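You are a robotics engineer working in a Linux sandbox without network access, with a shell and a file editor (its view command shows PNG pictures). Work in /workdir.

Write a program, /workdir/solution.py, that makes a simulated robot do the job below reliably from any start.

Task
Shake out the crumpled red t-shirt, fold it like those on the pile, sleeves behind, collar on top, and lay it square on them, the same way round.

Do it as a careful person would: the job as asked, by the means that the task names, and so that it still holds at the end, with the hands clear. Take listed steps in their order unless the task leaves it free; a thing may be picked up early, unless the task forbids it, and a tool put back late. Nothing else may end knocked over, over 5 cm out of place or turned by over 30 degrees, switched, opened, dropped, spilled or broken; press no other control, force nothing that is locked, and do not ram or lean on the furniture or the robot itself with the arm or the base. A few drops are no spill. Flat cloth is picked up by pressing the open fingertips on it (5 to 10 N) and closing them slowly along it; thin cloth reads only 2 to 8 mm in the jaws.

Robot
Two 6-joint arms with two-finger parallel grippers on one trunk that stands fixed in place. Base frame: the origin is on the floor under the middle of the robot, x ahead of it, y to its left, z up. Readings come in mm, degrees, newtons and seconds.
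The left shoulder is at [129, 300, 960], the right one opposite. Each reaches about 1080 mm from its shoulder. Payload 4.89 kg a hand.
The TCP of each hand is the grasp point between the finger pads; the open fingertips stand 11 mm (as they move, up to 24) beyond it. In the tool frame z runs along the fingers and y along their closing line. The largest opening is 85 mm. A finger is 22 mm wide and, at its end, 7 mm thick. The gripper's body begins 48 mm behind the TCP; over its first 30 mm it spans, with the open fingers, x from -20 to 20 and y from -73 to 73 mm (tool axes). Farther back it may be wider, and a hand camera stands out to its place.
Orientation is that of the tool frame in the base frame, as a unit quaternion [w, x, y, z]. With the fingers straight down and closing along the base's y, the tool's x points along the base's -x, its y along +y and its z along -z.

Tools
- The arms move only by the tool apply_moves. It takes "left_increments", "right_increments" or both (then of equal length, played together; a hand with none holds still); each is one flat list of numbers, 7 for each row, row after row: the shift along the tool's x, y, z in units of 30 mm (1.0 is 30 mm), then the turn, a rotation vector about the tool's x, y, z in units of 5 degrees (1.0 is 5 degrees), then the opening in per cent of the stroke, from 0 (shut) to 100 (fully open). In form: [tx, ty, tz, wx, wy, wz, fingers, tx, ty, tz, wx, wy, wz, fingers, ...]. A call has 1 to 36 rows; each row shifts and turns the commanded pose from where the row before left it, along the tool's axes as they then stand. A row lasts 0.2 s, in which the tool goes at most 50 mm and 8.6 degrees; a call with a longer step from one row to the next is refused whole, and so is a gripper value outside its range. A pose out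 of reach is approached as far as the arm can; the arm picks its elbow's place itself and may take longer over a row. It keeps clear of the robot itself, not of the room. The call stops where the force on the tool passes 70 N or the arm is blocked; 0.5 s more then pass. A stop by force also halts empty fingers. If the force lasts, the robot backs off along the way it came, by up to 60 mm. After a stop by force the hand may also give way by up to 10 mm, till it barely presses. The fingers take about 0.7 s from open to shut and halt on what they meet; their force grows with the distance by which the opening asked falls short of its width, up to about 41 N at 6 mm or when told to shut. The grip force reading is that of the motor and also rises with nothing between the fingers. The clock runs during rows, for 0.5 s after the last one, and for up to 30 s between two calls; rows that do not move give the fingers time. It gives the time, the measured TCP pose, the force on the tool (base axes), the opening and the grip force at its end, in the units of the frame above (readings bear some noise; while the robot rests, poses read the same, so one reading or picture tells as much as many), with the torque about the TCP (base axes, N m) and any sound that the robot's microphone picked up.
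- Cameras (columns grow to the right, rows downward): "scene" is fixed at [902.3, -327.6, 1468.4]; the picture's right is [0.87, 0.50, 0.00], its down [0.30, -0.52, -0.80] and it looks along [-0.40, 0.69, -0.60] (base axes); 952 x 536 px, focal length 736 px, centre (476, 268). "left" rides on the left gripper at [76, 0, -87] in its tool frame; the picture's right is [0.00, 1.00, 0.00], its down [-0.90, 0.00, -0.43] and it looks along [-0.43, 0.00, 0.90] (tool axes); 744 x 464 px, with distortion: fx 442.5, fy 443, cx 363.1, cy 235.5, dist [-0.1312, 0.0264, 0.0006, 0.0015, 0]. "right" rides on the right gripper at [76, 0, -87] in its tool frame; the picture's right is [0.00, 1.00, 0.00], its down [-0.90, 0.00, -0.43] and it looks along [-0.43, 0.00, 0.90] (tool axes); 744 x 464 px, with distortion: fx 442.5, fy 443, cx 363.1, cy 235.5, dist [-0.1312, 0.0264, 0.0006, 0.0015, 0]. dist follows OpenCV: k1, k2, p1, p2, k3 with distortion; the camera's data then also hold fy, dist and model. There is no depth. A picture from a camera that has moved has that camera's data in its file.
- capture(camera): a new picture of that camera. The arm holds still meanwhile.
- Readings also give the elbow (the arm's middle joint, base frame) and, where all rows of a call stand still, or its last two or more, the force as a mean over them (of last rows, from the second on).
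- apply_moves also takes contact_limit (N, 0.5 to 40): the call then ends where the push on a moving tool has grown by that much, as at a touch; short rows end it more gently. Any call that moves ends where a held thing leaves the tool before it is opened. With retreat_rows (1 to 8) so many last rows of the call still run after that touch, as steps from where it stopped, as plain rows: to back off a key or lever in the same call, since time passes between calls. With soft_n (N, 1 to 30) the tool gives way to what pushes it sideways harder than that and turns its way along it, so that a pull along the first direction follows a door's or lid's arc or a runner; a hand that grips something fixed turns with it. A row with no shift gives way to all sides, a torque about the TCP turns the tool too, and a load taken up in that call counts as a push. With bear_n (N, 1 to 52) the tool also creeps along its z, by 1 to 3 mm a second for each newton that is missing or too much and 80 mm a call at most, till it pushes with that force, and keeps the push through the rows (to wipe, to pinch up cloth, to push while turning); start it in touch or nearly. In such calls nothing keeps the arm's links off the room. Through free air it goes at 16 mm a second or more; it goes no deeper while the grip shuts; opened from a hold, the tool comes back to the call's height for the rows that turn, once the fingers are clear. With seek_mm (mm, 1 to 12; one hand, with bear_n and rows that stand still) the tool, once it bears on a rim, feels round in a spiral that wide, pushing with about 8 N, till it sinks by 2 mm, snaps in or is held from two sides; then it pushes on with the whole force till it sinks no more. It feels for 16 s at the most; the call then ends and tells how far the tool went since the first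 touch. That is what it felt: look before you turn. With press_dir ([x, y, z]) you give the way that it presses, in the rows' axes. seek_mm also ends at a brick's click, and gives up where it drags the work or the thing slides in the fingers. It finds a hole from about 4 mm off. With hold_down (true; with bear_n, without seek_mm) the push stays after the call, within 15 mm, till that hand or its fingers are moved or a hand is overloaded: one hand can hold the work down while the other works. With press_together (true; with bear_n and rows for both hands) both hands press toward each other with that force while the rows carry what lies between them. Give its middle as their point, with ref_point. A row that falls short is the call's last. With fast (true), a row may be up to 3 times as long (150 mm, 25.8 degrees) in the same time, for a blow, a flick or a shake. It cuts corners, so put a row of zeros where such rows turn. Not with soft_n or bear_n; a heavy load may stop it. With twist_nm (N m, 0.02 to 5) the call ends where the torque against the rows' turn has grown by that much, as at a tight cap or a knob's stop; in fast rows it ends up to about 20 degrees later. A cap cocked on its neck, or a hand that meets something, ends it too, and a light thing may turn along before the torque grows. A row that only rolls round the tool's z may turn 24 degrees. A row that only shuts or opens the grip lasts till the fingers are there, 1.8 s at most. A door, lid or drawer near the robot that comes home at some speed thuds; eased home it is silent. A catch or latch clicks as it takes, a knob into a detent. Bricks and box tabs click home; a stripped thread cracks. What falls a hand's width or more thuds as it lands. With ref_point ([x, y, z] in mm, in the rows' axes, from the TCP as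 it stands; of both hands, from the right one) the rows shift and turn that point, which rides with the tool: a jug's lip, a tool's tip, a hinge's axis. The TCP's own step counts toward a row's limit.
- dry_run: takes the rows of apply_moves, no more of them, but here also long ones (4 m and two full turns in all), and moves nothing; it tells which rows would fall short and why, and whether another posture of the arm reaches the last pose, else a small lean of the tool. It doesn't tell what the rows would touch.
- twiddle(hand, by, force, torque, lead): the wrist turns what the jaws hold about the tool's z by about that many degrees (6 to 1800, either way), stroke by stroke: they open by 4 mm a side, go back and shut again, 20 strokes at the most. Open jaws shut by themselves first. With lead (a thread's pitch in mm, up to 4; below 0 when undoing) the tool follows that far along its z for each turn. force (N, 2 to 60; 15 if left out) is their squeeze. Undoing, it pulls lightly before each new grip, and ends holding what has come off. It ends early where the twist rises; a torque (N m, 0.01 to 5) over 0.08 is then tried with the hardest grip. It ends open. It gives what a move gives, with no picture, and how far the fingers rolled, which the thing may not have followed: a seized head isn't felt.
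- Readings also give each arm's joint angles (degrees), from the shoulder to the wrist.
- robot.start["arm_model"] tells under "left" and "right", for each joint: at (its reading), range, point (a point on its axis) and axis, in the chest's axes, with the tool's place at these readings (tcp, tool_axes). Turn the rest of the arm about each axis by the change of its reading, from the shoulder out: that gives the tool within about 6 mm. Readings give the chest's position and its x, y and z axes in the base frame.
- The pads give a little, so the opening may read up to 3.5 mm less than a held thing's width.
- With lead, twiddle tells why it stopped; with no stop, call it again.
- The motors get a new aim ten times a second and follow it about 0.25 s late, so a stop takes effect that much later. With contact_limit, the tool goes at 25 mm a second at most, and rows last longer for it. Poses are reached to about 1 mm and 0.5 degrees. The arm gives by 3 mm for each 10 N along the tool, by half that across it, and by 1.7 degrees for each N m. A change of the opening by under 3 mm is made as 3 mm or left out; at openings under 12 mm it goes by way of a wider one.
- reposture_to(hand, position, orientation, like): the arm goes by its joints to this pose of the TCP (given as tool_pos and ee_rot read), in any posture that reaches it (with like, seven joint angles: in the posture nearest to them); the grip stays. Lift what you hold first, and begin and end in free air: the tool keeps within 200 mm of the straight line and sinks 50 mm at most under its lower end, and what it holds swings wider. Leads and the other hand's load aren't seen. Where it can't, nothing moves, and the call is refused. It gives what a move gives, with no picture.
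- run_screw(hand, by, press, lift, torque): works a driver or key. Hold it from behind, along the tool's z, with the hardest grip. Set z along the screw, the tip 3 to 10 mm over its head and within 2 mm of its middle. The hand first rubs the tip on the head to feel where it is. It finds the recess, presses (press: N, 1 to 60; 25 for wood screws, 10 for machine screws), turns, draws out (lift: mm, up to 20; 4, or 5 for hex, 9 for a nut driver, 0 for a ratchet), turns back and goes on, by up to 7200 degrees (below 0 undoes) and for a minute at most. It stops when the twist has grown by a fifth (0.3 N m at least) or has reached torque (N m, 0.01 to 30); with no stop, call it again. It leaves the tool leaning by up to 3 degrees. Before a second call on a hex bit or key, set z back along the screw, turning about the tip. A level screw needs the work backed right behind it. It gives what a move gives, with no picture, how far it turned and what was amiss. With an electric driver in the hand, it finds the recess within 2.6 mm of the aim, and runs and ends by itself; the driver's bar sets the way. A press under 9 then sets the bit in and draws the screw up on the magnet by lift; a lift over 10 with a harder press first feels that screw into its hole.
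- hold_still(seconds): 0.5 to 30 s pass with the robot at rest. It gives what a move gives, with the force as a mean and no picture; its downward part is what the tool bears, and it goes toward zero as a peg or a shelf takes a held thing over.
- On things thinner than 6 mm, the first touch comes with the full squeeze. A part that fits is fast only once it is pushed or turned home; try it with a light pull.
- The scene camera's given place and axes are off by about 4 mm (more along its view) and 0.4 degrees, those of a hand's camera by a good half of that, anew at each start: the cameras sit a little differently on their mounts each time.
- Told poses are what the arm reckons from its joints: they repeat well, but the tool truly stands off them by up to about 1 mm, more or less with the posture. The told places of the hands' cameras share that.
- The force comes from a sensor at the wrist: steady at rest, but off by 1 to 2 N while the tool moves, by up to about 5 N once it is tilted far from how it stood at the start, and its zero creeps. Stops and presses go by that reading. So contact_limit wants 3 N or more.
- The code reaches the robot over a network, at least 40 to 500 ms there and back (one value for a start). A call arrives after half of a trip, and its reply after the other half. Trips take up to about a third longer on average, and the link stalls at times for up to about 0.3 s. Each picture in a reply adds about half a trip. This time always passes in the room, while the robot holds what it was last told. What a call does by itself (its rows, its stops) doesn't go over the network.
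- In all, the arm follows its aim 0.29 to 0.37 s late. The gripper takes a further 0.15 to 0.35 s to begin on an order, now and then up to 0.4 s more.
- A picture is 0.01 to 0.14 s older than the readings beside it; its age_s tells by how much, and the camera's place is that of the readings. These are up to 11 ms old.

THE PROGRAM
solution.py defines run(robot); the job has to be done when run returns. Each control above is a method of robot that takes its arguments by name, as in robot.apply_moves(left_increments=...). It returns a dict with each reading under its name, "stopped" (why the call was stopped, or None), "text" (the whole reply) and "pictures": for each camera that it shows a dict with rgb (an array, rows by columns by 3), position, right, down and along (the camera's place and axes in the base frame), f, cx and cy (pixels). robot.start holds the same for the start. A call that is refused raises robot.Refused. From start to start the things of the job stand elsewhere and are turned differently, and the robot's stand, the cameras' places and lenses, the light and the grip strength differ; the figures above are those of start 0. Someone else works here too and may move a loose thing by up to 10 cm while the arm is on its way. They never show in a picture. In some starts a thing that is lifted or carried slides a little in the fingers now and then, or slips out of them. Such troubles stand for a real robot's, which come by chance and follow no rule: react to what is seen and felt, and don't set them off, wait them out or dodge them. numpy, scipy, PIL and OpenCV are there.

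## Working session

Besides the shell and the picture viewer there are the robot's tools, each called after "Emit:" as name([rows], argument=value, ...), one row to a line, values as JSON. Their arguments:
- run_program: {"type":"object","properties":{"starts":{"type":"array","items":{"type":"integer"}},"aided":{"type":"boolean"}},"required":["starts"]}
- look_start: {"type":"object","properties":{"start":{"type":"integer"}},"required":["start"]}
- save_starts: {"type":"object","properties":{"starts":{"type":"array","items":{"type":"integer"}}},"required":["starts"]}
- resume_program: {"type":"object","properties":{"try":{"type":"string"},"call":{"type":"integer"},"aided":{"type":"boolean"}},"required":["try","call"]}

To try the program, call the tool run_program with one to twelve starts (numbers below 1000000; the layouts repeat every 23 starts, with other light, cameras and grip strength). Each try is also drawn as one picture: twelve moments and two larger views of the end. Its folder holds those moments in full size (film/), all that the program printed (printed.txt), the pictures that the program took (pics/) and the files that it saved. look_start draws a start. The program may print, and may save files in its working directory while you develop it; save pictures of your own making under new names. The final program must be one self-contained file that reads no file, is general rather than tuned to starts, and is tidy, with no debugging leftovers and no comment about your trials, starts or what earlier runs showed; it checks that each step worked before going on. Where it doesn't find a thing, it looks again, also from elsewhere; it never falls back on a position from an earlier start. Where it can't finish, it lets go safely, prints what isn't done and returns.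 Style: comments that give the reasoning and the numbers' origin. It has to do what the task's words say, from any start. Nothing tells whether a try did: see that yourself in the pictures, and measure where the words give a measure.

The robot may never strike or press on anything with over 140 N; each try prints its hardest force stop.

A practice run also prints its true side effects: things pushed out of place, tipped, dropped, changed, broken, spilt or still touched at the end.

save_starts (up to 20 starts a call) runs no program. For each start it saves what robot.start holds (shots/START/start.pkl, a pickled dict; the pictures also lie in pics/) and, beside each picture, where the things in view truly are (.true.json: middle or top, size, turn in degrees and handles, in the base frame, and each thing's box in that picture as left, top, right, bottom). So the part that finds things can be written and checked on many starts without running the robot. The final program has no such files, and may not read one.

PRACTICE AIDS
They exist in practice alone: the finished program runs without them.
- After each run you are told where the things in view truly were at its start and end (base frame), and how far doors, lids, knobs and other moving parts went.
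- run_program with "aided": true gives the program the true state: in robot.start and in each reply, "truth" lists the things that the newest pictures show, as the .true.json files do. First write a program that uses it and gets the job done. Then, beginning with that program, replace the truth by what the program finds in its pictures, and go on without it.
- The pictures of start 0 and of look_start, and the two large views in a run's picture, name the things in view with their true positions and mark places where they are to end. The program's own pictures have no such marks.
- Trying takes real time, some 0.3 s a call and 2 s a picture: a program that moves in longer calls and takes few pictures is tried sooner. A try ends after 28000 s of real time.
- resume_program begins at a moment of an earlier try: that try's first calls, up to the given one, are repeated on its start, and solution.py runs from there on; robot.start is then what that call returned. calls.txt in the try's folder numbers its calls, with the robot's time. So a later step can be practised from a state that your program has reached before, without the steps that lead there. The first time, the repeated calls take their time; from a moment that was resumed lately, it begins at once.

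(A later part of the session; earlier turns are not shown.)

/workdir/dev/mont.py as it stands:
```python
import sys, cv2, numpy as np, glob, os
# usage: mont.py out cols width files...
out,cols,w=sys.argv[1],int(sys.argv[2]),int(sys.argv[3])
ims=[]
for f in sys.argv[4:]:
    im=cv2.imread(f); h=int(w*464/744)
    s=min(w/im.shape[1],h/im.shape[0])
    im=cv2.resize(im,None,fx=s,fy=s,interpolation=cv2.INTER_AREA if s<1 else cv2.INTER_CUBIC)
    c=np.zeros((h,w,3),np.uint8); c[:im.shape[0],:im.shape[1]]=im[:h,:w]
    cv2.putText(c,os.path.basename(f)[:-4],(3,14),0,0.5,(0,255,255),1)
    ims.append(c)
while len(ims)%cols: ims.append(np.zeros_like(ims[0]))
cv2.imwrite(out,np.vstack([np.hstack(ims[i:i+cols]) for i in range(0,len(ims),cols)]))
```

View /workdir/runs/013_start8/film.png

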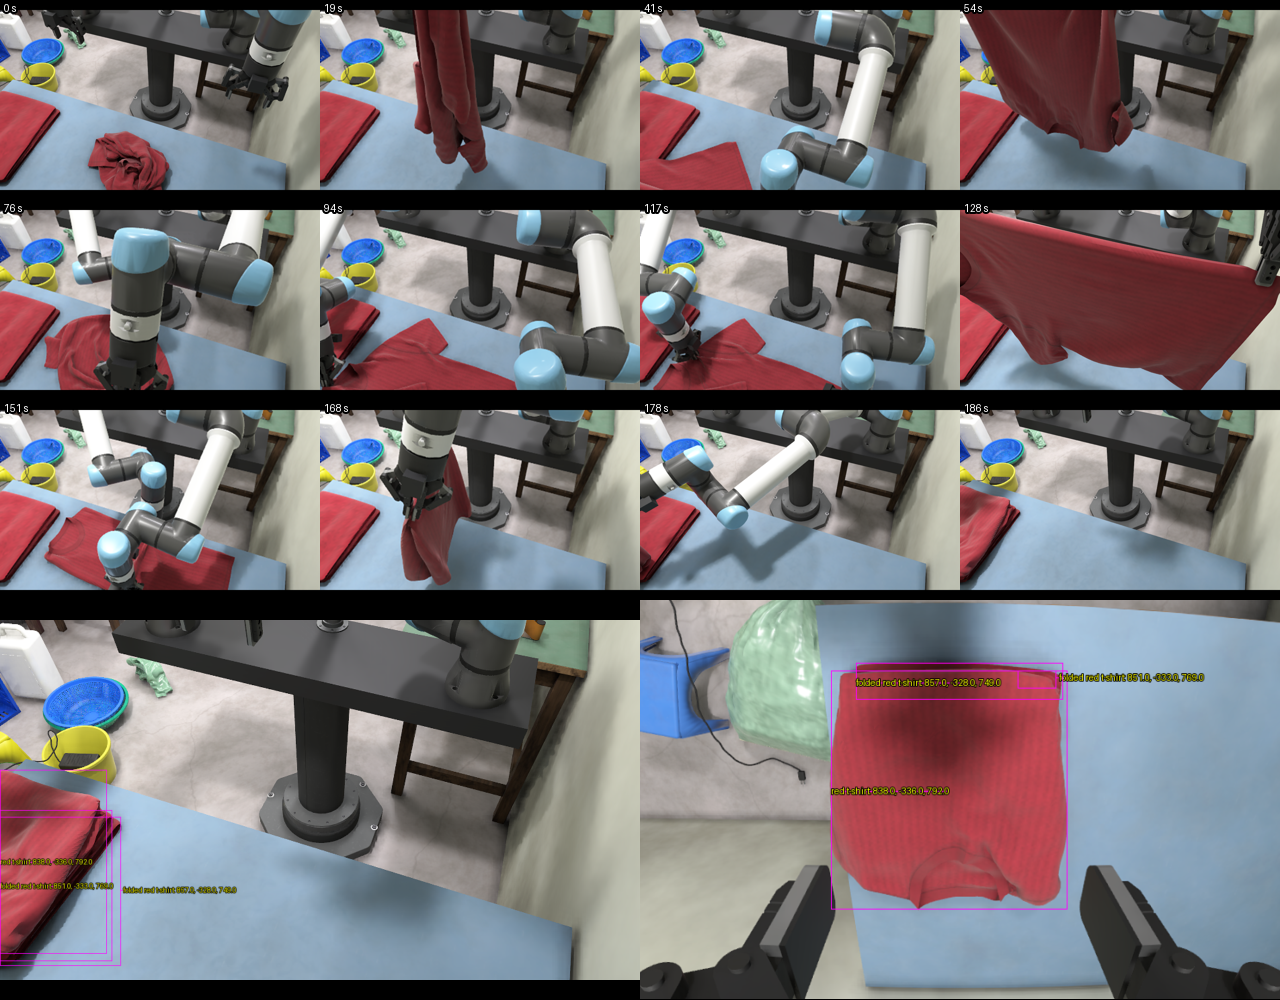

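```bash
cd /workdir/runs && cat 013_start8/log.txt | cut -c1-260; ls 013_start8/pics | grep png | tr '\n' ' '
```

```text
{'depth': 660, 'shake': 90, 'times': 2, 'step': 45, 'bin': 30, 'neck': 105, 'rise': 30, 'edge': (545, 1150), 'jin': 24, 'jop': 42, 'press': 1.3, 'jslack': 8, 'jshake': array([-60.,  -0.,  -0.]), 'extra': 5, 'half': 362, 'hin': 24, 'hop': 48, 'beyond': 25, 'gai
[1 t=100.9 r=863 n=1] fold_sides/view L [640,387,1294] 84.8 [-0,0,0] R [630,-12,1225] 85.3 [-0,-1,1] 
  2 pic left [[896,401,754],[791,513,742],[650,-13,743],[884,95,748]] [1000,-158,748] 0.61 784.0 [[1010,-160,749],[1054,494,752],[777,514,742],[633,6,742]]
  3 pic right [[896,401,754],[791,513,742],[650,-13,743],[884,95,748]] [1000,-158,748] 0.61 784.0 [[1010,-160,749],[1054,494,752],[777,514,742],[633,6,742]]
side [772,331] [791,513,742] down [0,100] length 637.0 wobble 3.105338465479701 corner 0.0
[4 t=105.2 r=874 n=10] fold_sides/pinch L [855,486,781] 41.6 [-0,0,-1] R [852,-96,781] 42.1 [-0,-0,1] 
[5 t=107.3 r=884 n=7] fold_sides/pinch L [856,486,766] 42.1 [-0,-0,1] R [852,-96,781] 42.1 [0,-0,1] stopped in row 7 (left hand): the force on the tool changed by as much as was asked; the commanded pose now lies on the row's line, as far along as the tool got
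[6 t=109.5 r=909 n=7] fold_sides/pinch L [856,486,767] 42.1 [-0,0,0] R [852,-96,764] 42.4 [0,-0,2] stopped in row 7 (right hand): the force on the tool changed by as much as was asked; the commanded pose now lies on the row's line, as far along as the tool got
   pinch left [857,490,743] z [4,17,-98] x [-17,-97,-17]
   pinch right [852,-96,740] z [0,0,-100] x [-0,-100,-0]
[7 t=117.3 r=1001 n=4] fold_sides/pinch L [856,486,768] 4.9 [0,-0,2] R [852,-96,766] 5.1 [-0,-0,5] 
[8 t=120.8 r=1057 n=12] fold_sides L [792,480,1332] 4.3 [-0,-1,-0] R [788,-99,1330] 2.7 [-1,2,0] 
[9 t=125.0 r=1094 n=20] fold_sides/tighten L [792,506,1332] 4.3 [0,-3,-0] R [788,-123,1330] 3.2 [-1,4,-0] stopped in row 18 (left hand): the force on the tool changed by as much as was asked; the commanded pose now lies on the row's line, as far along as the t
taut 627.9583444721555
[10 t=125.9 r=1104 n=1] fold_sides/carry L [792,502,1331] 4.3 [-0,-2,-1] R [788,-119,1329] 3.2 [-1,4,0] 
[11 t=128.3 r=1130 n=8] fold_sides/shake L [792,502,1330] 4.3 [0,-2,-1] R [789,-119,1328] 3.2 [-1,4,0] 
  12 pic scene [[8500e+02,4950e+02,9430e+02],[8010e+02,5060e+02,1250e+03],[7870e+02,-3300e+01,1121e+03],[8600e+02,-1000e+00,8280e+02]] [842,-135,1177] 0.15 1325.0 [[793,-136,1323],[870,-124,1106],[852,500,966],[784,532,1315]]
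[13 t=135.3 r=1218 n=29] fold_sides/carry L [634,500,778] 4.3 [0,-2,1] R [635,-119,776] 2.7 [-1,4,0] 
[14 t=137.1 r=1243 n=5] fold_sides/let_go L [595,495,852] 30.5 [-0,-0,0] R [597,-118,852] 30.0 [-2,2,1] 
[15 t=139.7 r=1251 n=8] fold_onto_pile/view L [648,327,1295] 85.3 [-0,0,-0] R [639,-94,1174] 85.3 [0,-0,1] 
  16 pic left [[785,504,742],[696,511,745],[826,-29,748],[676,24,741]] [783,-158,746] 0.51 778.0 [[629,-127,750],[880,-134,757],[880,521,753],[637,527,761]]
  17 pic right [[785,504,742],[696,511,745],[826,-29,748],[676,24,741]] [783,-158,746] 0.51 778.0 [[629,-127,750],[880,-134,757],[880,521,753],[637,527,761]]
strip [634,-162] [904,530] [[634,634,634,636,636,638,638,638,640,640,642,642,642,642,642,642,642,642,642,642,642,640,640,638,636,636,636,636,636,638],[890,890,892,894,898,900,900,900,902,902,902,904,904,902,902,902,902,902,900,900,900,900,900,900,898,898,898,8
length 683.8571807503747 width 261.0 middle [769,200]
[18 t=142.7 r=1259 n=7] fold_onto_pile/pinch L [875,198,780] 48.3 [0,-0,1] R [660,197,778] 48.1 [0,2,0] 
[19 t=144.8 r=1284 n=7] fold_onto_pile/pinch L [875,198,767] 48.3 [-0,-0,3] R [660,197,779] 48.1 [0,2,0] stopped in row 7 (left hand): the force on the tool changed by as much as was asked; the commanded pose now lies on the row's line, as far along as the too
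[20 t=146.8 r=1310 n=7] fold_onto_pile/pinch L [875,198,767] 48.3 [-0,-0,2] R [660,198,766] 48.1 [-1,0,3] stopped in row 7 (right hand): the force on the tool changed by as much as was asked; the commanded pose now lies on the row's line, as far along as the t
   pinch left [875,198,743] z [-0,-0,-100] x [-100,0,0]
   pinch right [664,197,743] z [17,-0,-99] x [-99,-2,-17]
[21 t=150.7 r=1365 n=4] fold_onto_pile/pinch L [875,198,770] 3.2 [-1,-0,3] R [660,197,769] 3.5 [-0,-0,3] 
[22 t=152.9 r=1401 n=4] fold_onto_pile/pinch L [875,198,778] 48.1 [-0,-0,-0] R [660,197,777] 48.1 [-0,0,0] 
[23 t=154.6 r=1422 n=1] fold_onto_pile/pinch L [879,200,780] 55.9 [-0,-0,-0] R [662,200,779] 55.9 [-0,1,1] 
[24 t=156.7 r=1445 n=7] fold_onto_pile/pinch L [879,200,765] 56.4 [-0,0,2] R [662,200,780] 55.9 [-0,1,1] stopped in row 7 (left hand): the force on the tool changed by as much as was asked; the commanded pose now lies on the row's line, as far along as the too
[25 t=158.8 r=1475 n=7] fold_onto_pile/pinch L [879,200,766] 55.9 [-0,0,1] R [662,200,765] 56.4 [-1,1,3] stopped in row 7 (right hand): the force on the tool changed by as much as was asked; the commanded pose now lies on the row's line, as far along as the to
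   pinch left [879,200,741] z [-0,0,-100] x [-100,0,0]
   pinch right [666,200,741] z [18,0,-98] x [-98,-2,-18]
[26 t=165.2 r=1601 n=4] fold_onto_pile/pinch L [879,200,770] 6.8 [-1,0,6] R [662,201,770] 5.9 [0,-0,7] 
[27 t=168.1 r=1663 n=9] fold_onto_pile/go L [873,175,1187] 5.9 [-0,-0,-0] R [661,123,1186] 5.1 [-0,0,0] 
  28 pic scene [[836,165,861],[631,161,868],[733,148,899],[780,135,906]] [782,129,823] 0.09 1187.0 [[621,99,898],[914,100,876],[888,218,905],[620,184,869]]
touch 944.0 107.0
[29 t=172.9 r=1743 n=17] fold_onto_pile/go L [925,-209,1145] 4.9 [2,-2,0] R [936,-442,1162] 4.9 [-1,3,0] 
[30 t=175.1 r=1774 n=7] fold_onto_pile L [819,-210,1145] 4.9 [1,-2,1] R [828,-441,1163] 4.9 [-0,2,0] 
  31 pic left [[835,-276,837],[812,-475,841],[834,-397,871],[839,-317,892]] [844,-306,812] 0.09 1163.0 [[870,-511,866],[912,-230,892],[800,-208,840],[792,-483,841]]
[32 t=177.1 r=1808 n=5] fold_onto_pile L [919,-210,1051] 4.9 [1,-2,1] R [930,-441,1068] 4.9 [-1,3,1] 
  33 pic left [[979,-282,789],[955,-475,771],[955,-400,785],[943,-314,798]] [1014,-301,781] 0.11 1069.0 [[927,-492,804],[986,-513,774],[1012,-219,803],[921,-196,815]]
  34 pic right [[979,-282,789],[955,-475,771],[955,-400,785],[942,-314,797]] [1014,-301,781] 0.11 1069.0 [[927,-492,804],[986,-513,774],[1024,-231,793],[921,-196,815]]
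  35 pic scene [[979,-282,789],[955,-475,771],[955,-400,785],[942,-314,797]] [1014,-301,781] 0.11 1069.0 [[927,-492,804],[986,-513,774],[1024,-231,792],[921,-196,815]]
[36 t=180.9 r=1885 n=12] fold_onto_pile/go L [673,-224,817] 4.9 [1,-0,2] R [675,-442,818] 4.9 [-1,3,0] 
  37 pic right [[977,-281,786],[955,-484,754],[951,-406,789],[934,-311,786]] [1016,-314,781] 0.31 831.0 [[678,-461,811],[962,-524,751],[988,-176,817],[678,-217,812]]
[38 t=182.8 r=1919 n=5] fold_onto_pile/let_go L [620,-224,878] 29.7 [0,-0,0] R [628,-440,887] 30.0 [-2,3,1] 
[39 t=185.6 r=1927 n=8] fold_onto_pile/view L [620,87,1225] 84.8 [-1,-1,-0] R [699,-333,1174] 85.3 [0,1,1] 
  40 pic left [[977,-281,786],[955,-483,754],[952,-406,789],[934,-311,786]] [1016,-314,781] 0.32 830.0 [[673,-466,802],[963,-523,748],[988,-176,815],[689,-202,795]]
  41 pic right [[977,-281,786],[955,-483,754],[952,-406,789],[934,-311,786]] [1016,-314,781] 0.32 830.0 [[673,-466,802],[963,-523,748],[988,-176,815],[689,-202,795]]
  42 pic scene [[977,-281,786],[955,-483,754],[952,-406,789],[934,-311,786]] [1016,-314,781] 0.32 830.0 [[673,-466,802],[963,-523,748],[988,-176,815],[689,-202,795]]
051_left.png 052_right.png 064_scene.png 069_left.png 070_right.png 085_scene.png 088_left.png 091_left.png 092_right.png 093_scene.png 095_right.png 098_left.png 099_right.png 100_scene.png 
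```

```bash
cd /workdir && P=runs/013_start8/pics; python3 dev/mont.py out/a.png 3 620 $P/051_left.png $P/052_right.png $P/064_scene.png $P/069_left.png $P/070_right.png $P/085_scene.png $P/088_left.png $P/091_left.png $P/092_right.png $P/095_right.png $P/098_left.png $P/099_right.png
```

```text
(no output)
```

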